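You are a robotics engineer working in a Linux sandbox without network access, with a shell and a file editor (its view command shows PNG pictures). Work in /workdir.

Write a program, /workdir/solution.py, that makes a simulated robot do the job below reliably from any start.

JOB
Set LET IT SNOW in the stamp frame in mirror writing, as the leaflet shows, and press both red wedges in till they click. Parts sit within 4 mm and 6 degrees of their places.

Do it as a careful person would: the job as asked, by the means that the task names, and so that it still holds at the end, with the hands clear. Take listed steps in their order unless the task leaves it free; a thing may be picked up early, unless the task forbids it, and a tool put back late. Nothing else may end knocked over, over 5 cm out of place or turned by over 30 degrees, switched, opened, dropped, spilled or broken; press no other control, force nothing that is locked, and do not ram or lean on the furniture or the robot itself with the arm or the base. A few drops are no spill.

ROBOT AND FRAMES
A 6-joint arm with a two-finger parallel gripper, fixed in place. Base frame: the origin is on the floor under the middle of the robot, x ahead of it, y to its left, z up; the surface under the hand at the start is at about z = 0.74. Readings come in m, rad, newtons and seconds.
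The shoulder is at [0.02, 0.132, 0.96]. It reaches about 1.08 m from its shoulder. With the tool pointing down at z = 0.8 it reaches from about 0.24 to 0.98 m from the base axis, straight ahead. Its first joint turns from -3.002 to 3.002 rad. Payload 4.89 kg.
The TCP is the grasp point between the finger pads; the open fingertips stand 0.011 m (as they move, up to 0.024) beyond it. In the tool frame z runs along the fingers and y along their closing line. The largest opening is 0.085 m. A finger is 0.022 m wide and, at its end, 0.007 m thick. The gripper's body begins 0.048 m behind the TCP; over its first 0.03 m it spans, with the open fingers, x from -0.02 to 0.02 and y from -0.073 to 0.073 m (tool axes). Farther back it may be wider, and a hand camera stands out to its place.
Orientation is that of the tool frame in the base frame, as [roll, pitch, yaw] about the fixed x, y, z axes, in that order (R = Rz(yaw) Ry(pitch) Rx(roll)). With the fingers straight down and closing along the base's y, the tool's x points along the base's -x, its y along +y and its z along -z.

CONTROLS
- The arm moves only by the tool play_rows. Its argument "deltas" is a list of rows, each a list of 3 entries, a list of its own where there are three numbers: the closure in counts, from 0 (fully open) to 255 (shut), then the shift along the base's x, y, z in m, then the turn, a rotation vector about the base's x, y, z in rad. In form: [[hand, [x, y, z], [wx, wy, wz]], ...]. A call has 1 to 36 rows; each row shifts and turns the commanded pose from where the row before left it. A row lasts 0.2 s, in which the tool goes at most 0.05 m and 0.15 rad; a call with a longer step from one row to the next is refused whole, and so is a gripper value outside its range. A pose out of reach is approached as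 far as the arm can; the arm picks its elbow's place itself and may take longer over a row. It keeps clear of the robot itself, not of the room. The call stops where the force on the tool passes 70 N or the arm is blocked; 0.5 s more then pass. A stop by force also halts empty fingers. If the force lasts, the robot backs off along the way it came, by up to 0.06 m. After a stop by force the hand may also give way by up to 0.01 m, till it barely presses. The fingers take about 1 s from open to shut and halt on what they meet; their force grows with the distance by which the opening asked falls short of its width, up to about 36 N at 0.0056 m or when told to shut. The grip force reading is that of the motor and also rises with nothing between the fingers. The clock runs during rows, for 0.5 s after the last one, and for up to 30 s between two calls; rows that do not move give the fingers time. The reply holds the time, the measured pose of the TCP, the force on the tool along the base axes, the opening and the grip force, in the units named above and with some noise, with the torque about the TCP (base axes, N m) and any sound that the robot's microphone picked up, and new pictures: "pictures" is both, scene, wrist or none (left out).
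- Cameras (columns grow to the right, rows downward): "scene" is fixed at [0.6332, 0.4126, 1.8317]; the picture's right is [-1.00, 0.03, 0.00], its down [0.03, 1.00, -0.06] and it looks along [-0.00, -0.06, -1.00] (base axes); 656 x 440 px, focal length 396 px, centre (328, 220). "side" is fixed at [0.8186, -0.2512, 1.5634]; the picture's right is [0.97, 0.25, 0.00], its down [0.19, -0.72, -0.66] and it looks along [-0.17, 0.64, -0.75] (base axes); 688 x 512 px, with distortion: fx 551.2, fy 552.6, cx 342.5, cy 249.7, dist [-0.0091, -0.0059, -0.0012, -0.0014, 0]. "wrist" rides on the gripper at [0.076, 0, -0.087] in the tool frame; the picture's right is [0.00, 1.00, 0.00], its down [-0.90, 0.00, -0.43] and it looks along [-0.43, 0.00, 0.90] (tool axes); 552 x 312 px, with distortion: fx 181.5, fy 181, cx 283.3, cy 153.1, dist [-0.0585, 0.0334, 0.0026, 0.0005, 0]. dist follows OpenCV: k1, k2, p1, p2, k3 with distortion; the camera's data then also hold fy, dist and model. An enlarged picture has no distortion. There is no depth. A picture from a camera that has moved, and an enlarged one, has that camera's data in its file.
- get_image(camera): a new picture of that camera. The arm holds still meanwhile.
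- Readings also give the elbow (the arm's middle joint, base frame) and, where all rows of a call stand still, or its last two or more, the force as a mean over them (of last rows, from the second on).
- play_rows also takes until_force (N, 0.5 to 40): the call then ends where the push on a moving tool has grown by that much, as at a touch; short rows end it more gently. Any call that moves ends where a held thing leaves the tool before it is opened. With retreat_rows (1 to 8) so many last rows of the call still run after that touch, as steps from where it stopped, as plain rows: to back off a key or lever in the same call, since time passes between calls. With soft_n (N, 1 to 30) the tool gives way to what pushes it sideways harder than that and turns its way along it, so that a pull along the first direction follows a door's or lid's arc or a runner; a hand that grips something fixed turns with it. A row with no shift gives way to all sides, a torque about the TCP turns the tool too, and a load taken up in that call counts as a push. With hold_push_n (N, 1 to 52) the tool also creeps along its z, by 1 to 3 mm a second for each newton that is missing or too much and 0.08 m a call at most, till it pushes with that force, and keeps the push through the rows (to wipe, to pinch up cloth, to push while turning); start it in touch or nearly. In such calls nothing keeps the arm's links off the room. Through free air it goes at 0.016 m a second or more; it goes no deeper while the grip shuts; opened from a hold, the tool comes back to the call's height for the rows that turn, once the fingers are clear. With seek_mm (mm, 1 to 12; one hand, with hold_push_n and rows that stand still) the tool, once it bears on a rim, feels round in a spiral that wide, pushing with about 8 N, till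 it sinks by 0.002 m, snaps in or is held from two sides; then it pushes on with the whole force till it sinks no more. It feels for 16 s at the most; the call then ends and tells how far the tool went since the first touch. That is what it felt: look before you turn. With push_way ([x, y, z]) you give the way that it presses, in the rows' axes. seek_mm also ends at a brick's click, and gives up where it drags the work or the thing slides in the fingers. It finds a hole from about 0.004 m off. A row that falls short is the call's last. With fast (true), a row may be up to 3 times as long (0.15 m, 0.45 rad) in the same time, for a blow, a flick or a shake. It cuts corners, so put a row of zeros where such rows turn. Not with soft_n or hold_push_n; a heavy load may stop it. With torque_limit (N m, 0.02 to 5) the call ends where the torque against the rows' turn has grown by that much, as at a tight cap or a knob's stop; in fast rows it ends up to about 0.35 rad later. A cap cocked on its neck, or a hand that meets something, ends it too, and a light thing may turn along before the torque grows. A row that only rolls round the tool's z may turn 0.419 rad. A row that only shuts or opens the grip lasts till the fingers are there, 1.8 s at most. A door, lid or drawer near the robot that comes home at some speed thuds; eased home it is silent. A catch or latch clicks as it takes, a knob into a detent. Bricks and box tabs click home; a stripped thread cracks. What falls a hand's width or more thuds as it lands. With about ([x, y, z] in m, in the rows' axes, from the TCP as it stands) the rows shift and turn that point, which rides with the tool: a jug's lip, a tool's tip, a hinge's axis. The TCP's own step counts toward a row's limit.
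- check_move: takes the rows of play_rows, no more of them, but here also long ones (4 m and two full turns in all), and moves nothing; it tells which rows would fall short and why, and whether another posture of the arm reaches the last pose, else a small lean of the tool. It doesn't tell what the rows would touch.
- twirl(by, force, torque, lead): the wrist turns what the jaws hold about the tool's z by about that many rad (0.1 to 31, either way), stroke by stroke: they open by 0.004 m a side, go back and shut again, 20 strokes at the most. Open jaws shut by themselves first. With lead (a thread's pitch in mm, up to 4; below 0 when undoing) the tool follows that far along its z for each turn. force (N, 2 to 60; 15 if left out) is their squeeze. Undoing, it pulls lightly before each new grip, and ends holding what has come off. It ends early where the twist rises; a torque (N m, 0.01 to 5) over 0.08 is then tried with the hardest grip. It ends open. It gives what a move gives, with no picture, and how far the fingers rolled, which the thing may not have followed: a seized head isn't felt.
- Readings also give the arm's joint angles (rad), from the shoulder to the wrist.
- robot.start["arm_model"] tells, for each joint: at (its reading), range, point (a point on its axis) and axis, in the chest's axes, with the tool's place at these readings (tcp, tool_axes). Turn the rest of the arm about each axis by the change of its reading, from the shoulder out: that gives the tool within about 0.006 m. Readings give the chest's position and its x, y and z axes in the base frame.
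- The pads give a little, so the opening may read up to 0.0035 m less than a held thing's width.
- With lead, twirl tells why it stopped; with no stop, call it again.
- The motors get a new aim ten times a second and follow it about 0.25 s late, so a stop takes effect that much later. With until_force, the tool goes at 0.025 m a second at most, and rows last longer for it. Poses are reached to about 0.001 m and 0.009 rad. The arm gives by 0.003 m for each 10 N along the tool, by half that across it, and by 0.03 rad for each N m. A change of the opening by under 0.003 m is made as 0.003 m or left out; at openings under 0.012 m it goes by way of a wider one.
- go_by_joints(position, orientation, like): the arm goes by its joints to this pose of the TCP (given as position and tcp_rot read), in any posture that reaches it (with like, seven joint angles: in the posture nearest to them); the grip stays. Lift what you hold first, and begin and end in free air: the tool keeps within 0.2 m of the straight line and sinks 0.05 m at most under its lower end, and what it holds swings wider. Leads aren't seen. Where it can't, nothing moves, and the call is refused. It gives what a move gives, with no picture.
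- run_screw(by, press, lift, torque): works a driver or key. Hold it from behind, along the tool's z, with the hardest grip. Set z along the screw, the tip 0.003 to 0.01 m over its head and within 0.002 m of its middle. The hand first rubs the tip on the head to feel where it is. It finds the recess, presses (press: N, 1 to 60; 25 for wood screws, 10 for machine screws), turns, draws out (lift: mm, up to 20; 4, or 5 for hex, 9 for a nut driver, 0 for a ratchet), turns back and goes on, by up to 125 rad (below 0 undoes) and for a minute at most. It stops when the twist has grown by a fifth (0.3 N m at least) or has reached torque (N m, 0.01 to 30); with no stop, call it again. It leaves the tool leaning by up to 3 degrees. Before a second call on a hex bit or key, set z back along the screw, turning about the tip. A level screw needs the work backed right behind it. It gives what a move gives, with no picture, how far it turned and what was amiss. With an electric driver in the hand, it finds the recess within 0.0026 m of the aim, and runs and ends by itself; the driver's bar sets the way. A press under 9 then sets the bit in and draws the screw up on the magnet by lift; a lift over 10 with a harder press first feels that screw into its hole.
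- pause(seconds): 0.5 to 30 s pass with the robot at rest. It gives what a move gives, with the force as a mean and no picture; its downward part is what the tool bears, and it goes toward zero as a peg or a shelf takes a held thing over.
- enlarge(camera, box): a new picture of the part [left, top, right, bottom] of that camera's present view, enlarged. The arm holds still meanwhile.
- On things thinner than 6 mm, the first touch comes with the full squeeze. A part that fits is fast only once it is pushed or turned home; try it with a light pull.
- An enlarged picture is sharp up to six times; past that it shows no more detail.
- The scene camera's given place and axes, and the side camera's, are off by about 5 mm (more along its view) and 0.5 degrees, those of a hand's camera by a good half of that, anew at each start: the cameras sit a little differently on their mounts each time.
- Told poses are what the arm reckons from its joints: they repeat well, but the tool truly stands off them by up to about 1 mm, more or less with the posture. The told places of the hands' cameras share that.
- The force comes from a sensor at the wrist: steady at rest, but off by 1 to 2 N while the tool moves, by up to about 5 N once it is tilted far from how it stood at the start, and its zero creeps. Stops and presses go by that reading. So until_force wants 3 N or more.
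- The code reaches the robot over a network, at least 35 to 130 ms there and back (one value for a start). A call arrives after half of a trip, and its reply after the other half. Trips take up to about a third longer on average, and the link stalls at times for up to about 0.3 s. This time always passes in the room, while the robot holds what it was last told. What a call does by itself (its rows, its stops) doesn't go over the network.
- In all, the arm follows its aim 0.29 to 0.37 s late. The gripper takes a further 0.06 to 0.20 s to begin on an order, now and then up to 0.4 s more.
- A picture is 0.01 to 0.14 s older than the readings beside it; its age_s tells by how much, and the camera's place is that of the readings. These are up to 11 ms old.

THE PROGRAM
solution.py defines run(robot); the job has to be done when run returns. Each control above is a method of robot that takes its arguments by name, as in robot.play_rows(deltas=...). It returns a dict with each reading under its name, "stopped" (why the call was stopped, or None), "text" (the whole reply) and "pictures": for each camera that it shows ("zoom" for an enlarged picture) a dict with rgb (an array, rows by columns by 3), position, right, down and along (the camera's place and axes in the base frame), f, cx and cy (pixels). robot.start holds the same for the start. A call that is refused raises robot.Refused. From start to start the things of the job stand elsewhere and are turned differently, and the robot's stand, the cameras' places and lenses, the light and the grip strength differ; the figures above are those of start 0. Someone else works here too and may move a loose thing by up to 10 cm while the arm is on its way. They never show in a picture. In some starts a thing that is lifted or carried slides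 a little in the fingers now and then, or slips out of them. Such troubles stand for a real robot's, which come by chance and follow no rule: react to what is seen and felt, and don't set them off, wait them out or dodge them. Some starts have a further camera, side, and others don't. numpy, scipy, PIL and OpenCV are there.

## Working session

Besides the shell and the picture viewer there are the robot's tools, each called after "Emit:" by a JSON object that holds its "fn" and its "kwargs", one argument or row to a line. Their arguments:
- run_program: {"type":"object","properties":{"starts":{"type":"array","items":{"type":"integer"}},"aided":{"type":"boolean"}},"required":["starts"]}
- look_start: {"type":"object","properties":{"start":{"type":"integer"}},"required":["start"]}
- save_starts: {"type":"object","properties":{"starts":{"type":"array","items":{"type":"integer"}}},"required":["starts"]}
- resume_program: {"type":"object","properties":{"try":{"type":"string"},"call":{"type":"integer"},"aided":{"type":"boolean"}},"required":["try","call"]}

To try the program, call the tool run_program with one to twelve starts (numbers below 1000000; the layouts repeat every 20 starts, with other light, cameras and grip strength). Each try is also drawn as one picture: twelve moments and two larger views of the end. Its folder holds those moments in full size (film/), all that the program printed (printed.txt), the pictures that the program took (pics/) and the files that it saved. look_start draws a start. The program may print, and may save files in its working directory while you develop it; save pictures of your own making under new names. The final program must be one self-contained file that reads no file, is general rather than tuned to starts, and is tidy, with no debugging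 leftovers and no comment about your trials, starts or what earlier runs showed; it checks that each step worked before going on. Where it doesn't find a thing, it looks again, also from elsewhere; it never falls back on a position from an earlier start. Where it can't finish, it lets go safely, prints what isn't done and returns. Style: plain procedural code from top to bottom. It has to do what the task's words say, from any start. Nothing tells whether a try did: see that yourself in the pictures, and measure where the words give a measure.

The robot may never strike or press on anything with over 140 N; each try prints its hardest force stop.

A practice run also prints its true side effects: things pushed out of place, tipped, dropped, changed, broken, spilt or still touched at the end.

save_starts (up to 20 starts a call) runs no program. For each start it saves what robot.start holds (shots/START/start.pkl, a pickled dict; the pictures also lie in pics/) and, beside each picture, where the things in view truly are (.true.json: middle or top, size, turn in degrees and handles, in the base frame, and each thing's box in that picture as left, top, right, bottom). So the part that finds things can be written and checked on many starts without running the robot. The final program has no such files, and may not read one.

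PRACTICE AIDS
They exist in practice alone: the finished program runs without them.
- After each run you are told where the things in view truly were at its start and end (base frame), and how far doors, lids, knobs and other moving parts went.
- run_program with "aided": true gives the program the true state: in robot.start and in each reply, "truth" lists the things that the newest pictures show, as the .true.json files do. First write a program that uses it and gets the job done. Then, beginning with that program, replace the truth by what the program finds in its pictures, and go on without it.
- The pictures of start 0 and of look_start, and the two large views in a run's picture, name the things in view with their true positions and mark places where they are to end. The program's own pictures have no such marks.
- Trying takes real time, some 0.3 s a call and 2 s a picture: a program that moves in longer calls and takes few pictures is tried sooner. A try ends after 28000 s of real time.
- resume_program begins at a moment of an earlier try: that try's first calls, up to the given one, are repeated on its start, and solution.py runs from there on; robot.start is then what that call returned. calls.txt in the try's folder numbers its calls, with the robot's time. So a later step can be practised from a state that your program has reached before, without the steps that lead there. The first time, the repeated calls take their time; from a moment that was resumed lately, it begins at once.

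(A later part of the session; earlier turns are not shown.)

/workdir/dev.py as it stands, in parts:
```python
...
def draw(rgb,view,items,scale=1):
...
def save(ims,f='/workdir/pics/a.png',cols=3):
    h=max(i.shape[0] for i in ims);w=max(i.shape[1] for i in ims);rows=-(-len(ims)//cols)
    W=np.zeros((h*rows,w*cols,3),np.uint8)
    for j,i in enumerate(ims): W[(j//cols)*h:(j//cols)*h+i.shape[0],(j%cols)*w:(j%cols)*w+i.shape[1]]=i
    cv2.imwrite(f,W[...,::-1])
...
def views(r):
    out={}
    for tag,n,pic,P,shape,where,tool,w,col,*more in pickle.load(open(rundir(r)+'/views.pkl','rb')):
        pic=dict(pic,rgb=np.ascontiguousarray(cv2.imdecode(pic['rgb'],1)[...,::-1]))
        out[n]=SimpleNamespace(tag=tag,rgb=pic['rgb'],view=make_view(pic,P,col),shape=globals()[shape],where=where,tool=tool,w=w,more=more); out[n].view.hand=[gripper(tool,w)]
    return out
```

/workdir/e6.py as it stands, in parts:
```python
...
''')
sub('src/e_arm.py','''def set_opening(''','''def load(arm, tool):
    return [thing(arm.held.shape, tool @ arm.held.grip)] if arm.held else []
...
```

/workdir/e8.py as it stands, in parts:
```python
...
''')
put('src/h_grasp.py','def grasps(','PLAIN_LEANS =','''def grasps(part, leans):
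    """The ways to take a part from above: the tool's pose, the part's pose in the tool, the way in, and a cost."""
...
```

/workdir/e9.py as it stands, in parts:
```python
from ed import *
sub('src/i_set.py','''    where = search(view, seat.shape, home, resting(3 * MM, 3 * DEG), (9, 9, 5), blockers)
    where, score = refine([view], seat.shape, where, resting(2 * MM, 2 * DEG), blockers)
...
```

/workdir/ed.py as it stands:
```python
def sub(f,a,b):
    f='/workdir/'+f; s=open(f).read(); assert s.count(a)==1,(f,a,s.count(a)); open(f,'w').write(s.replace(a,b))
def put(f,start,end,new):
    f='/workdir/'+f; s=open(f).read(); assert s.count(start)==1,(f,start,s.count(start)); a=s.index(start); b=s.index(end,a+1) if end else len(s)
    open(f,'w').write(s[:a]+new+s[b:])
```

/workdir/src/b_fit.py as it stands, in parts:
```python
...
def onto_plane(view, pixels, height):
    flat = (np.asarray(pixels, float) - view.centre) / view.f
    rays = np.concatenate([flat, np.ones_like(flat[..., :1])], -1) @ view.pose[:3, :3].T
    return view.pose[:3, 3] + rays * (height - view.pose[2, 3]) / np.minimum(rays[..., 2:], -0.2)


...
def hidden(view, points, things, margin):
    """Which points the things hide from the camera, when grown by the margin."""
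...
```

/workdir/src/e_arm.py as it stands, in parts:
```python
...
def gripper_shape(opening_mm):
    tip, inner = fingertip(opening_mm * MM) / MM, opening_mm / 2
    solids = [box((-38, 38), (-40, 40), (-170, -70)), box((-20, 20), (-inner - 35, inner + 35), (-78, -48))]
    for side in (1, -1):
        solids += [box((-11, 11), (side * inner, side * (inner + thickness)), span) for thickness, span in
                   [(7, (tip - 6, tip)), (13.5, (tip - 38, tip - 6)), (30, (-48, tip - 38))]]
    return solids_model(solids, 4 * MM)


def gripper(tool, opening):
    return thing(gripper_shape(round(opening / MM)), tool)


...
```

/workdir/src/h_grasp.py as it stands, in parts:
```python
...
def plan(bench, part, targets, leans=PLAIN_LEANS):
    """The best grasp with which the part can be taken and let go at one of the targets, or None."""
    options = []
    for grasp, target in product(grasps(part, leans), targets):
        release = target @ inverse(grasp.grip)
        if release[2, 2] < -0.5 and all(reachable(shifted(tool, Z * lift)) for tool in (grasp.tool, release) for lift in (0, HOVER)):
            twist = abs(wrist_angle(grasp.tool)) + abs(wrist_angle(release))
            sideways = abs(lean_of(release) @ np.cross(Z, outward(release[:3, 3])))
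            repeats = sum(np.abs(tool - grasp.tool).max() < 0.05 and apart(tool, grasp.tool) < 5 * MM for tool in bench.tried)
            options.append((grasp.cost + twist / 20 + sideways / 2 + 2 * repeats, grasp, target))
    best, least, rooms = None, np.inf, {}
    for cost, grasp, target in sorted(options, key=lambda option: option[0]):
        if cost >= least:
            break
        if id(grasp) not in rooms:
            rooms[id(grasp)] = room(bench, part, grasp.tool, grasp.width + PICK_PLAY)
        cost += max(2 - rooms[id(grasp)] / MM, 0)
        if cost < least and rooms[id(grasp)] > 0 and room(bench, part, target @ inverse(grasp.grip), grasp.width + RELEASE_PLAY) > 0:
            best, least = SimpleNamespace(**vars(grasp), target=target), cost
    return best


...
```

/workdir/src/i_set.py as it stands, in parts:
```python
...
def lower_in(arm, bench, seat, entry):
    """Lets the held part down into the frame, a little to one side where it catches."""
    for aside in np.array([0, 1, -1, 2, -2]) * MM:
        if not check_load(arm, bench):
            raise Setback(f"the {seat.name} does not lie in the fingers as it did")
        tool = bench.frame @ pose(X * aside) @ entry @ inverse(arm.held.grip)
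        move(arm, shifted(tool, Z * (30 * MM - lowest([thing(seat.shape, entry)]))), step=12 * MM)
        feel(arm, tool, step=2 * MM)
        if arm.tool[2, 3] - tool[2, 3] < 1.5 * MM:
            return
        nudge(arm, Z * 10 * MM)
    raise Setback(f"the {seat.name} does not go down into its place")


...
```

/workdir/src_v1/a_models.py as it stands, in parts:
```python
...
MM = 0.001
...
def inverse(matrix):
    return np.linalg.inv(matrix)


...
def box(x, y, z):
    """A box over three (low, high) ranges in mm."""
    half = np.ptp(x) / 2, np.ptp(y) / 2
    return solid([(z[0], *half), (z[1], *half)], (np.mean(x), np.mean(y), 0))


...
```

```bash
cd /workdir/runs && n=$(grep -n "== fill wedge" 029_start60/trace.txt | head -1 | cut -d: -f1); sed -n "$n,+32p" 029_start60/trace.txt | cut -c1-200; echo; grep -B14 "does not go down" 029_start50/trace.txt | cut -c1-170;  echo; grep -B4 "slipped" 029_start53/trace.txt | cut -c1-170; echo; grep -B4 "not where it was seen" 029_start60/trace.txt | cut -c1-170
```

```text
1106.4 == fill wedge [36.0 -48.0 12.0 | 0.0 0.0 0.0]
1106.4  plan 3.0s grip [0.0 0.0 26.5 | -90.0 -0.0 90.0] cost 3.4 w 36 room 2.0 wrist 1.3 STAGE
1111.2  inspect #413 wedge 0.77 [763.1 299.3 747.7 | 90.0 0.0 31.3] moved [-1.7 -0.4  0. ] vs snowflake stamp d=[ 76.1 -69.7 -12.3] yaw 79.3
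1111.2  plan 2.9s grip [-0.0 0.0 26.5 | -90.0 -0.0 90.0] cost 3.4 w 36 room 2.0 wrist 1.3 STAGE
1119.8   feel False short [-0.   0.1  1. ] F [ 0.1 -0.1 -1. ] tips [-163.7  -16.7    3.3]
1121.5  picked w 36.4 [0.2, 0.4, -0.6]
1126.5  load #414 0.59 d [-0.2 -0.8  0.6] [-0.  1. -0.] vs letter i stamp d=[-79.9 -83.3  35.7] yaw -11.8
1129.2   feel False short [-0.9 -0.1 -0. ] F [ 0.2 -0.4 -1. ] held [-41.6 155.9 10.0 | 90.1 -0.0 -11.6]
1131.6   feel True short [-0.6  0.4 -9.1] F [ 0.4 -0.2 -0.5] held [-41.9 155.5 3.1 | 90.1 -0.1 -11.6]
1134.8  plan 0.2s grip [-2.9 -0.0 25.0 | -145.0 -0.0 90.0] cost 8.7 w 36 room 1.9 wrist -0.2 STAGE
1139.2  inspect #415 wedge 0.74 [552.4 276.2 747.7 | 90.0 0.0 119.6] moved [-1.4  1.1  0. ] vs letter i stamp d=[-81.6 -80.8 -12.3] yaw -12.4
1139.2  plan 0.2s grip [-2.9 -0.0 25.0 | -145.0 -0.0 90.0] cost 8.7 w 36 room 2.2 wrist -0.2 STAGE
1145.9   feel True short [ 0.3  0.2 -3.4] F [-0.8  1.8  2.8] tips [-41.  156.8   8. ]
1145.9 !! pick Setback the fingers met something beside the wedge #415
1158.2 sight [641.7 410.7 745.7 | 0.0 0.0 131.5] [127.9 123.2 112.2] vs stamp frame d=[-0.3 -0.3 -3.3] yaw -0.5
1158.2  frame #433 0.98 d [-0.0 0.2 0.0 | 0.0 0.0 -0.0]
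1161.5 survey wed:0.89 wed:0.80 trays 2 leaflet 1 stage [435.4 338.5 739.7]
1169.2  frame #450 0.98 d [0.1 -0.2 0.0 | 0.0 0.0 0.1]
1169.2 review L#451:0.99 E#452:0.99 T#453:0.99 bl#454:0.94 I#455:0.99 T#456:1.00 ba#457:0.70 sn#458:0.99 S#459:0.99 N#460:1.00 O#461:0.84 W#462:0.98 sn#463:0.99 ba#464:0.96  []
1169.2 == fill wedge [36.0 -48.0 12.0 | 0.0 0.0 0.0]
1169.2  plan 0.2s grip [-2.9 0.0 25.0 | -145.0 0.0 90.0] cost 8.7 w 36 room 2.0 wrist -0.2 STAGE
1173.0  inspect #465 wedge 0.74 [552.4 276.0 747.7 | 90.0 0.0 119.7] moved [ 0.3 -1.8  0. ] vs letter i stamp d=[-81.6 -81.  -12.3] yaw -12.3
1173.0  plan 0.2s grip [-2.9 -0.0 25.0 | -145.0 0.0 90.0] cost 8.7 w 36 room 1.9 wrist -0.2 STAGE
1180.8   feel True short [ 0.4 -0.1 -3.5] F [-1.   1.6  3.4] tips [-41.8 157.3   8.1]
1180.8 !! pick Setback the fingers met something beside the wedge #465
1192.0 sight [641.6 410.9 745.7 | 0.0 0.0 131.6] [136.6 131.9 120.2] vs stamp frame d=[-0.4 -0.1 -3.3] yaw -0.4
1192.0  frame #483 0.98 d [-0.1 0.2 0.0 | 0.0 0.0 -0.0]
1195.1 survey wed:0.89 wed:0.79 trays 2 leaflet 1 stage [435.4 338.5 739.7]
1202.9  frame #500 0.98 d [-0.3 -0.0 0.0 | 0.0 0.0 -0.1]
1202.9 review L#501:0.99 E#502:0.99 T#503:0.99 bl#504:0.93 I#505:1.00 T#506:1.00 ba#507:0.70 sn#508:0.99 S#509:0.99 N#510:1.00 O#511:0.99 W#512:0.99 sn#513:0.99 ba#514:0.94  []
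1202.9 == fill wedge [36.0 -48.0 12.0 | 0.0 0.0 0.0]
1202.9  plan 0.2s grip [-2.9 0.0 25.0 | -145.0 0.0 90.0] cost 8.7 w 36 room 2.0 wrist -0.2 STAGE
1206.7  inspect #515 wedge 0.76 [552.5 276.1 747.7 | 90.0 -0.0 119.8] moved [ 0.4 -1.7  0. ] vs letter i stamp d=[-81.5 -80.9 -12.3] yaw -12.2

 185.3  plan 0.1s grip [0.4 -0.0 25.2 | 180.0 -16.0 180.0] cost 2.7 w 30 room 11.6 wrist -0.9 seat
 191.0   feel False short [0.2 1.4 0.4] F [-0.8  0.3 -0.1] tips [313.4  87.7  12. ]
 192.5  picked w 30.0 [-0.4, 0.8, 0.6]
 197.7  frame #44 0.80 d [0.9 0.1 0.0 | 0.0 0.0 0.0]
 197.7  load #45 0.93 d [ 1.2 -0.1 -1.6] [0.  0.3 0. ] vs letter i stamp d=[-0.5  0.7  0.9] yaw 0.1
 200.8   feel True short [ -0.5   0.4 -23.6] F [ 0.2 -0.1  0.3] held [-35.7 40.2 37.1 | 0.1 -0.2 0.0]
 201.7  load #46 0.89 d [ 0.1 -0.  -0.1] [-0.   0.1 -0. ] vs letter i stamp d=[-0.9  0.8  0.7] yaw 0.0
 204.3   feel True short [  0.6   0.7 -23.9] F [ 0.7 -0.5  0.8] held [-35.9 39.8 37.4 | 0.1 -0.1 0.0]
 205.2  load #47 0.85 d [-0.   0.   0.1] [ 0.   0.1 -0. ] vs letter i stamp d=[-1.1  1.1  1.1] yaw 0.0
 207.9   feel True short [ -0.3  -0.8 -23.8] F [-0.5 -0.4  0.3] held [-37.1 41.3 37.3 | 0.1 0.1 0.0]
 208.8  load #48 0.86 d [-0.   0.   0.1] [-0.  0. -0.] vs letter i stamp d=[-1.2  0.1  1.1] yaw 0.0
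 211.5   feel True short [  0.3   0.3 -23.6] F [-0.  -0.1  0.1] held [-34.7 40.3 37.1 | 0.1 0.1 0.0]
 212.5  load #49 0.93 d [-0.1  0.   0. ] [ 0.  -0.1 -0. ] vs letter i stamp d=[-0.6  0.3  1.2] yaw -0.4
 217.2   feel False short [ 0.2  0.3 -1.7] F [ 0.1 -1.2  1.9] held [-38.5 40.1 15.2 | -0.1 -0.0 -0.3]
 218.1 !! fill Setback the I does not go down into its place #49

 515.8  inspect #138 bar 0.94 [699.9 71.1 752.4 | 0.0 0.0 97.8] moved [0.1 0.5 0. ] vs spacing bar d=[-0.1 -0.9  0.4] yaw -0.2
 515.8  plan 0.4s grip [-0.0 0.0 21.1 | -180.0 0.0 0.0] cost 0.7 w 18 room 4.3 wrist 1.3 seat
 522.5   feel False short [0.1 0.3 1.1] F [0.5 0.4 0.9] tips [-283.5   77.6    2.1]
 524.2  picked w 18.1 [0.3, -0.1, 1.3]
 527.9 !! play Setback the bar slipped out of the fingers #138
--
1019.3  inspect #284 wedge 0.66 [467.5 -89.3 751.9 | 0.8 -0.0 -0.2] moved [-0.   1.6 -0.1] vs locking wedge d=[ 0.5 -0.3 -0.1] yaw -0.2
1019.3  plan 0.3s grip [0.0 0.0 29.1 | 180.0 0.0 180.0] cost 1.1 w 16 room 16.3 wrist -0.5 seat
1031.7   feel False short [-0.  -0.7 -0.9] F [ 0.1 -0.3  0.9] tips [-118.1 -149.    11.6]
1033.4  picked w 15.5 [0.0, -0.1, 1.5]
1037.5 !! play Setback the wedge slipped out of the fingers #284
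--
1064.4  inspect #320 wedge 0.78 [512.2 -161.9 752.1 | 0.0 0.0 136.8] moved [-0.2 -0.3  0. ] vs locking wedge d=[ 0.2 -0.9  0.1] yaw -0.2
1064.4  plan 0.2s grip [0.0 0.0 29.1 | -180.0 0.0 0.0] cost 1.1 w 16 room 7.2 wrist 0.1 seat
1071.9   feel False short [ 0.  -0.4  0.5] F [-0.2  0.5  1.2] tips [ -46.6 -103.    10.4]
1073.4  picked w 15.5 [-0.1, -0.8, 1.1]
1074.8 !! play Setback the wedge slipped out of the fingers #320

 591.0  seat blank #263 0.90/0.90 True blank [0.0 -0.0 0.0 | 0.0 0.0 0.4] vs blank spacer d=[-0.9 -0.8 -0.3] yaw -0.1
 591.0 == fill I [-34.8 42.0 12.5 | 0.0 0.0 0.0]
 591.0  plan 0.1s grip [0.0 0.0 25.2 | 180.0 0.0 -0.0] cost 0.7 w 30 room 14.6 wrist 1.2 seat
 607.0  STRAY7 3.0s stamp stamp 0.02 [804.7 365.4 780.6 | 123.4 -19.0 -43.3] vs letter i stamp d=[ 49.7 -78.6  26.6] yaw 4.7
 607.0 !! inspect Setback the I is not where it was seen #267
```

```bash
cd /workdir && python3 - <<'E'
exec(open('/workdir/dev.py').read())
V=views('029_start60'); W=views('029_start50')
ims=[draw(v.rgb,v.view,[(v.shape,v.where,'%d %s'%(n,v.tag))]) for n,v in [(k,V[k]) for k in (413,414,415)]+[(k,W[k]) for k in (42,45,49)]]
save(ims)
E
grep -A12 "== fill blank" runs/029_start50/trace.txt | head -13 | cut -c1-170
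```

```text
 152.8 == fill blank [-10.8 42.0 12.0 | 0.0 0.0 0.0]
 152.8  plan 0.2s grip [0.0 -0.0 24.7 | 180.0 0.0 180.0] cost 0.7 w 30 room 6.4 wrist -0.4 seat
 155.9  inspect #39 blank 0.97 [793.6 296.3 758.1 | 0.0 0.0 37.5] moved [-0.2  0.2  0. ] vs blank spacer d=[0.6 0.3 1.1] yaw -0.5
 155.9  plan 0.2s grip [0.0 0.0 24.7 | 180.0 0.0 180.0] cost 0.7 w 30 room 6.4 wrist -0.4 seat
 161.7   feel False short [-0.8 -0.5  0.4] F [-0.  -0.4 -0.2] tips [186.6  -0.9  10.9]
 163.4  picked w 30.0 [-0.5, -0.2, 0.1]
 167.8  frame #40 0.77 d [-0.3 0.4 0.0 | 0.0 0.0 -0.0]
 167.8  load #41 0.96 d [ 0.1 -0.1 -0.3] [ 0.  -0.7 -0. ] vs blank spacer d=[ 0.  -0.4  1.2] yaw 0.2
 172.6   feel False short [ 0.  -0.2 -0.2] F [-0.3 -0.3  0.2] held [-12.3 40.7 13.2 | 0.0 -0.1 0.3]
 174.7   feel True short [ 2.7 -0.1 -0.4] F [-1.9 -0.6 -0.1] held [-10.0 40.6 13.5 | 0.0 -0.0 0.3]
 176.2   feel True short [-0.   3.7  0. ] F [-1.2 -0.9 -0.5] held [-10.0 42.0 13.5 | 0.0 -0.1 0.3]
 181.4  seat blank #42 0.56/0.56 True blank [-0.8 -0.8 0.0 | 0.0 0.0 -0.6] vs blank spacer d=[ 1.6 -0.6  1.3] yaw -3.6
 181.4 == fill I [-34.8 42.0 12.5 | 0.0 0.0 0.0]
```

View /workdir/pics/a.png

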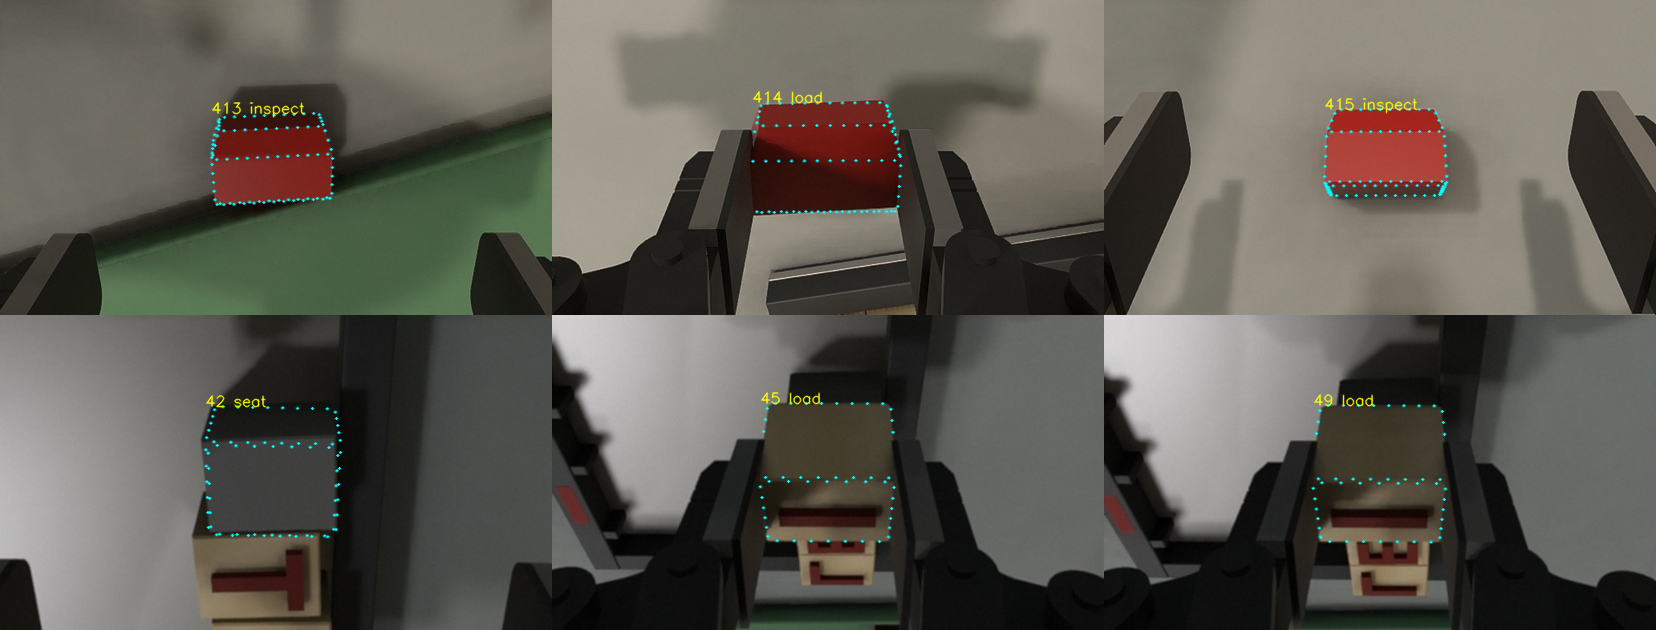

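```bash
cd /workdir && grep -E "seat |feel|== fill|load" runs/029_start50/trace.txt | sed -n 1,24p | cut -c1-170; python3 - <<'E'
import glob,re,numpy as np
D=[]
for f in sorted(glob.glob('/workdir/runs/02[24679]_*/trace.txt')):
    for l in open(f):
        m=re.match(r'\s*[\d.]+\s+seat (\w+) #(\d+) \S+ True \w+ \[(\S+) (\S+) \S+ \| \S+ \S+ (\S+)\]',l)
        if m and m[1] not in('bar','wedge'):
            y=(float(m[5])+90)%180-90; D.append((float(m[3]),float(m[4]),y,f[14:25],m[1],m[2]))
A=np.array([d[:3] for d in D]); print(len(A),np.percentile(A,[0,1,10,50,90,99,100],axis=0))
for d in D:
    if abs(d[2])>1.5 or d[1]<-1.2 or d[0]<-1.6: print(d)
E
```

```text
  19.9   feel True short [  0.4   0.2 -11. ] F [ 0.1 -0.2  0.5] tips [-0.5 -0.2  1. ]
  48.6 == fill L [61.2 42.0 12.5 | 0.0 0.0 0.0]
  70.4   feel False short [ 0.1  0.3 -0.4] F [-0.2  0.4  0.3] tips [-238.8  -15.9   12.7]
  77.5  load #29 0.97 d [-0.1 -0.1 -0.3] [ 0.  -0.4 -0. ] vs letter l stamp d=[-0.3 -0.5  0.7] yaw -0.1
  82.3   feel False short [-0.1  0.6 -0.6] F [-0.2  0.1 -0.1] held [59.8 39.9 14.1 | -0.1 -0.1 0.2]
  84.0   feel True short [ 3.9  0.1 -0.6] F [-1.2  0.3  0. ] held [60.8 40.2 14.2 | -0.1 0.0 0.2]
  85.9   feel True short [0.1 3.  0.4] F [-0.6 -1.  -0.1] held [60.7 42.2 13.8 | -0.1 -0.1 0.2]
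  91.1  seat L #30 0.97/0.97 True L [-0.1 0.3 0.0 | 0.0 0.0 -0.1] vs letter l stamp d=[ 0.3 -0.2 -0.2] yaw -0.3
  91.1 == fill E [37.2 42.0 12.5 | 0.0 0.0 0.0]
 100.8   feel False short [ 0.  -0.3  0.2] F [-0.5 -0.3  0. ] tips [330.6   7.3  12.1]
 108.4  load #33 0.97 d [-0.  -0.1  1.5] [-0.   1.6  0. ] vs letter e stamp d=[-0.1  0.4 -0. ] yaw -0.3
 113.2   feel False short [-1.   0.5 -0.1] F [-0.5 -0.2  0.5] held [36.7 39.8 13.6 | -0.3 -0.0 0.2]
 114.8   feel True short [ 3.8  0.2 -0.4] F [-1.6 -0.5  0.1] held [37.1 40.0 13.9 | -0.3 0.1 0.2]
 116.5   feel True short [ 0.1  2.8 -0.2] F [-1.  -1.1 -0.4] held [37.1 42.2 14.1 | -0.4 -0.0 0.2]
 122.2  seat E #34 0.98/0.98 True E [-0.9 0.1 0.0 | 0.0 0.0 -0.4] vs letter e stamp d=[ 0.1  0.3 -0.2] yaw -0.4
 122.2 == fill T [13.2 42.0 12.5 | 0.0 0.0 0.0]
 130.8   feel False short [-0.6 -0.7  0.2] F [-0.7  0.   0.3] tips [-338.7    3.    12.1]
 139.0  load #37 0.96 d [-0.1 -0.1 -0.4] [ 0.  -0.4  0. ] vs letter t stamp d=[ 0.3 -0.4  0.4] yaw 0.3
 143.8   feel False short [-0.4 -1.  -0.7] F [-0.2  0.2 -0.2] held [12.2 41.4 14.2 | -0.1 -0.2 -0.2]
 145.6   feel True short [ 3.5 -0.1 -0.7] F [-2.2  0.1 -0.5] held [13.4 40.8 14.4 | -0.1 -0.2 -0.2]
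 147.3   feel True short [0.  3.6 0.2] F [-0.9 -0.6 -0.6] held [13.4 42.2 14.2 | -0.1 -0.2 -0.2]
 152.8  seat T #38 0.95/0.95 True T [0.1 -0.2 0.0 | 0.0 0.0 -0.2] vs letter t stamp d=[ 0.6  0.1 -0.2] yaw -0.2
 152.8 == fill blank [-10.8 42.0 12.0 | 0.0 0.0 0.0]
 161.7   feel False short [-0.8 -0.5  0.4] F [-0.  -0.4 -0.2] tips [186.6  -0.9  10.9]
259 [[-1.4   -1.1   -1.   ]
 [-1.042 -1.    -0.7  ]
 [-0.7   -0.6   -0.3  ]
 [-0.2   -0.2    0.   ]
 [ 0.2    0.2    0.4  ]
 [ 0.9    0.4    1.042]
 [ 1.1    0.5    1.6  ]]
(-0.9, -0.3, 1.5999999999999943, '024_start59', 'W', '279')
```

```bash
cd /workdir && awk '$2>1139 && $2<1148' runs/029_start60/calls.txt; cat runs/02[24679]_*/trace.txt | grep -A4 -E "plan.*w 36.*STAGE" | grep -E "plan.*w 36|feel.*tips" | sed -E 's/^ *[0-9.]+ +//; s/plan [0-9.]+s//' | awk '/grip/{g=$0} /feel/{print g " ## " $0}' | sed -E 's/tips.*//; s/STAGE//' | cut -c1-150 | sort | awk '{k=$0; print}' | head -50
```

```text
837 1139.2 s play_rows
838 1139.2 s enlarge
839 1140.5 s play_rows
840 1142.4 s play_rows
841 1143.3 s play_rows
842 1145.9 s play_rows
 grip [-0.0 0.0 23.5 | -90.0 0.0 -90.0] cost 1.1 w 36 room 1.9 wrist -1.6  ## feel False short [-0.1 -0.1  0.1] F [-0.1  0.9 -0.4] 
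 grip [-0.0 0.0 23.5 | -90.0 0.0 -90.0] cost 1.1 w 36 room 1.9 wrist 0.2  ## feel False short [-0.7  0.5  0.5] F [ 0.4 -0.2 -0.8] 
 grip [-0.0 0.0 23.5 | -90.0 0.0 90.0] cost 1.1 w 36 room 1.9 wrist 1.5  ## feel False short [ 0.4  0.2 -0.7] F [-0.1  0.4  0.4] 
 grip [-0.0 0.0 26.5 | -90.0 -0.0 90.0] cost 3.4 w 36 room 2.0 wrist 1.3  ## feel False short [-0.   0.1  1. ] F [ 0.1 -0.1 -1. ] 
 grip [-0.0 0.0 27.5 | -180.0 0.0 90.0] cost 1.1 w 36 room 15.7 wrist 1.2 seat ## feel False short [ 0.6 -0.8  0.1] F [0.5 0.3 0.3] 
 grip [-0.8 0.0 23.6 | -55.0 0.0 90.0] cost 7.6 w 36 room 3.8 wrist 1.1  ## feel False short [ 0.1 -0.6 -0.8] F [ 1.4  1.3 -2.2] 
 grip [-2.9 -0.0 25.0 | -145.0 -0.0 90.0] cost 8.7 w 36 room 2.1 wrist -0.2  ## feel True short [-0.2  0.  -3.8] F [-0.5  1.6  2.3] 
 grip [-2.9 -0.0 25.0 | -145.0 -0.0 90.0] cost 8.7 w 36 room 2.2 wrist -0.2  ## feel True short [ 0.3  0.2 -3.4] F [-0.8  1.8  2.8] 
 grip [-2.9 -0.0 25.0 | -145.0 -0.0 90.0] cost 8.7 w 36 room 2.2 wrist -0.2  ## feel True short [-0.2 -0.2 -4.4] F [-0.3  0.8  0.7] 
 grip [-2.9 -0.0 25.0 | -145.0 -0.0 90.0] cost 8.7 w 36 room 2.2 wrist -0.2  ## feel True short [-0.3 -0.2 -4.3] F [-0.5  1.7  2.4] 
 grip [-2.9 -0.0 25.0 | -145.0 -0.0 90.0] cost 8.7 w 36 room 2.8 wrist 0.2  ## feel False short [ 0.3 -0.1  0.4] F [-4.5 -0.5 -0.4] 
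 grip [-2.9 -0.0 25.0 | -145.0 0.0 90.0] cost 8.7 w 36 room 1.9 wrist -0.2  ## feel True short [ 0.4 -0.1 -3.5] F [-1.   1.6  3.4] 
 grip [-2.9 -0.0 25.0 | -145.0 0.0 90.0] cost 8.7 w 36 room 2.1 wrist -0.2  ## feel True short [ 0.7 -0.1 -4.1] F [-0.2  1.6  2. ] 
 grip [-2.9 -0.0 25.0 | -145.0 0.0 90.0] cost 8.7 w 36 room 2.1 wrist -0.2  ## feel True short [ 0.8 -0.4 -3.6] F [-0.6  1.   3.4] 
 grip [-2.9 -0.0 25.0 | -145.0 0.0 90.0] cost 8.7 w 36 room 2.1 wrist -0.2  ## feel True short [-0.2 -0.1 -4.4] F [-0.7  1.3  0.1] 
 grip [-2.9 -0.0 25.0 | -145.0 0.0 90.0] cost 8.7 w 36 room 2.2 wrist -0.2  ## feel True short [ 0.7  0.4 -4.1] F [-0.5  2.1  2.3] 
 grip [-2.9 -0.0 25.0 | -145.0 0.0 90.0] cost 8.7 w 36 room 2.8 wrist -0.1  ## feel False short [-0.1 -0.   0.2] F [-0.1  0.8 -1.7] 
 grip [-2.9 -0.0 25.0 | -145.0 0.0 90.0] cost 8.7 w 36 room 2.8 wrist -0.3  ## feel False short [-0.   0.3 -0.5] F [ 2.2 -1.7 -0.3] 
 grip [-2.9 -0.0 25.0 | -145.0 0.0 90.0] cost 8.7 w 36 room 2.8 wrist 0.2  ## feel False short [0.7 0.1 0.6] F [ 1.7 -0.2  0.1] 
 grip [-2.9 -0.0 25.0 | -145.0 0.0 90.0] cost 8.7 w 36 room 2.8 wrist 0.4  ## feel False short [-0.5  0.3 -0. ] F [ 2.2 -0.1  0.7] 
 grip [-2.9 0.0 25.0 | -145.0 -0.0 90.0] cost 8.7 w 36 room 2.8 wrist 0.2  ## feel False short [-0.   0.4  1. ] F [-1.8 -0.9  0.3] 
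 grip [-2.9 0.0 25.0 | -145.0 -0.0 90.0] cost 8.7 w 36 room 2.8 wrist 0.2  ## feel False short [-0.1  0.   0.2] F [-0.3  0.1  1.6] 
 grip [-2.9 0.0 25.0 | -145.0 -0.0 90.0] cost 8.7 w 36 room 2.8 wrist 0.4  ## feel False short [-0.2 -0.5  0.6] F [-3.4 -1.3  2.6] 
 grip [-2.9 0.0 25.0 | -145.0 0.0 90.0] cost 8.7 w 36 room 2.0 wrist -0.2  ## feel True short [-0.5  0.6 -4.2] F [-1.2  1.8  1.4] 
 grip [-2.9 0.0 25.0 | -145.0 0.0 90.0] cost 8.7 w 36 room 2.1 wrist -0.2  ## feel True short [ 0.4  0.3 -3.6] F [-1.1  1.5  2.3] 
 grip [-2.9 0.0 25.0 | -145.0 0.0 90.0] cost 8.7 w 36 room 2.1 wrist -0.2  ## feel True short [-0.   0.2 -4.5] F [-1.   0.9  0.8] 
 grip [-2.9 0.0 25.0 | -145.0 0.0 90.0] cost 8.7 w 36 room 2.1 wrist -0.2  ## feel True short [-0.2 -0.3 -4.1] F [-1.3  0.8  1.1] 
 grip [-2.9 0.0 25.0 | -145.0 0.0 90.0] cost 8.7 w 36 room 2.2 wrist -0.2  ## feel True short [-0.  -0.2 -4. ] F [-0.3  1.6  2.2] 
 grip [-2.9 0.0 25.0 | -145.0 0.0 90.0] cost 8.7 w 36 room 2.8 wrist -0.0  ## feel False short [0.  0.8 0.2] F [ 3.7  4.8 -2.6] 
 grip [-2.9 0.0 25.0 | -145.0 0.0 90.0] cost 8.7 w 36 room 2.8 wrist -0.3  ## feel False short [-0.2  0.2 -0.1] F [2.2 0.7 0.7] 
 grip [-2.9 0.0 25.0 | -145.0 0.0 90.0] cost 8.7 w 36 room 2.8 wrist 0.2  ## feel False short [ 0.3 -0.1  0.5] F [0.9 2.2 0.9] 
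 grip [-2.9 0.0 25.0 | -145.0 0.0 90.0] cost 8.7 w 36 room 2.8 wrist 0.2  ## feel False short [-0.5  0.2  0.5] F [0.7 2.3 0.7] 
 grip [-2.9 0.0 25.0 | -145.0 0.0 90.0] cost 8.7 w 36 room 2.8 wrist 0.4  ## feel False short [0.  0.4 0.2] F [1.5 0.1 1.2] 
 grip [-2.9 0.0 25.0 | -145.0 0.0 90.0] cost 8.7 w 36 room 2.8 wrist 0.5  ## feel False short [ 0.3 -0.1  0. ] F [-0.3  0.5  0.9] 
 grip [-2.9 0.0 25.0 | -145.0 0.0 90.0] cost 8.7 w 36 room 2.8 wrist 0.6  ## feel False short [ 0.2 -0.2  0.6] F [-2.3 -1.   1.9] 
 grip [0.0 0.0 20.0 | -90.0 0.0 90.0] cost 0.7 w 36 room 3.0 wrist -0.7  ## feel False short [-0.4 -0.   0.4] F [0.9 0.1 1.5] 
 grip [0.0 0.0 20.0 | -90.0 0.0 90.0] cost 0.7 w 36 room 5.6 wrist -0.7  ## feel False short [-0.  -0.1  0.9] F [-0.   0.6  0.4] 
 grip [0.0 0.0 20.0 | -90.0 0.0 90.0] cost 0.7 w 36 room 5.6 wrist -0.7  ## feel False short [-0.3 -0.1  0. ] F [-0.4  0.8  0.9] 
 grip [0.0 0.0 23.5 | -90.0 -0.0 90.0] cost 1.1 w 36 room 1.9 wrist 0.7  ## feel False short [ 0.4 -0.5 -0.5] F [ 0.5 -0.5  0. ] 
 grip [0.0 0.0 23.5 | -90.0 0.0 -90.0] cost 1.1 w 36 room 1.9 wrist -0.0  ## feel False short [ 0.4  0.2 -0.5] F [0.6 0.2 1. ] 
 grip [0.0 0.0 23.5 | -90.0 0.0 -90.0] cost 1.1 w 36 room 1.9 wrist -0.3  ## feel False short [-0.2 -0.3 -0.7] F [-0.4  0.9  0.2] 
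 grip [0.0 0.0 23.5 | -90.0 0.0 90.0] cost 1.1 w 36 room 1.9 wrist -0.7  ## feel False short [ 0.3 -0.6  0.1] F [0.2 0.5 0. ] 
 grip [0.0 0.0 23.5 | -90.0 0.0 90.0] cost 1.1 w 36 room 1.9 wrist 0.5  ## feel False short [-0.1  0.5  0.4] F [-0.6  0.7  1.2] 
 grip [0.0 0.0 23.5 | -90.0 0.0 90.0] cost 1.1 w 36 room 1.9 wrist 0.7  ## feel False short [ 0.5 -0.   0.6] F [-0.4 -0.2  0.3] 
 grip [0.3 -0.0 23.4 | -125.0 0.0 -90.0] cost 5.4 w 36 room 2.1 wrist 1.5  ## feel False short [-0.3 -0.2  0.4] F [-0.4  0.1  2. ] 
 grip [0.3 -0.0 23.4 | -125.0 0.0 -90.0] cost 5.4 w 36 room 2.7 wrist -0.1  ## feel False short [-0.2 -0.5  0. ] F [ 0.8 -0.4  0.4] 
 grip [0.3 -0.0 23.4 | -125.0 0.0 -90.0] cost 5.4 w 36 room 2.7 wrist -1.4  ## feel False short [ 0.5  0.  -0.4] F [ 3.3  1.  -0.9] 
 grip [0.3 -0.0 23.4 | -125.0 0.0 -90.0] cost 5.4 w 36 room 2.7 wrist -1.8  ## feel False short [ 0.6 -0.2  0.5] F [ 0.5 -0.4 -0.4] 
 grip [0.3 -0.0 23.4 | -125.0 0.0 -90.0] cost 5.4 w 36 room 2.7 wrist -1.8  ## feel False short [0.1 0.3 0.3] F [ 0.8  0.8 -1.2] 
 grip [0.3 -0.0 23.4 | -125.0 0.0 -90.0] cost 5.4 w 36 room 2.7 wrist 0.2  ## feel False short [-0.5  0.1 -1. ] F [ 2.5 -0.2  2. ] 
```

```bash
cd /workdir && python3 - <<'E'
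from ed import *
sub('src/e_arm.py','box((-38, 38), (-40, 40), (-170, -70))','box((-52, 52), (-48, 48), (-190, -70))')
sub('src/h_grasp.py','''            options.append((grasp.cost + twist / 20 + sideways / 2 + 2 * repeats, grasp, target))''','''            if repeats < 2:
                options.append((grasp.cost + twist / 20 + sideways / 2 + 2 * repeats, grasp, target))''')
sub('src/i_set.py','np.array([0, 1, -1, 2, -2]) * MM','np.array([0, -1, 1, -2, 2, -3.5]) * MM')
sub('src/i_set.py','tool[2, 3] < 1.5 * MM:','tool[2, 3] < 2.5 * MM:')
E
python3 - <<'E'
exec(open('/workdir/dev.py').read())
V=views('029_start60'); v=V[415]
print(inverse(v.tool)@v.view.pose)
g=gripper(v.tool,v.w)
P=onto_plane(v.view,np.array([[x,y] for x in np.linspace(0,552,12) for y in np.linspace(0,312,8)]),0.75)
print(hidden(v.view,P,[g],0).reshape(12,8).T.astype(int))
E
```

```text
[[-0.003 -0.902 -0.431  0.075]
 [ 1.    -0.005  0.002 -0.   ]
 [-0.004 -0.431  0.902 -0.088]
 [ 0.     0.     0.     1.   ]]
[[0 0 0 0 0 0 0 0 0 0 0 0]
 [0 0 0 0 0 0 0 0 0 0 0 0]
 [0 1 0 0 0 0 0 0 0 0 1 0]
 [1 1 0 0 0 0 0 0 0 0 1 1]
 [1 1 0 0 0 0 0 0 0 0 1 1]
 [1 1 0 0 0 0 0 0 0 0 1 1]
 [1 0 0 0 0 0 0 0 0 0 0 1]
 [1 1 1 1 1 1 1 1 1 1 1 1]]
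```

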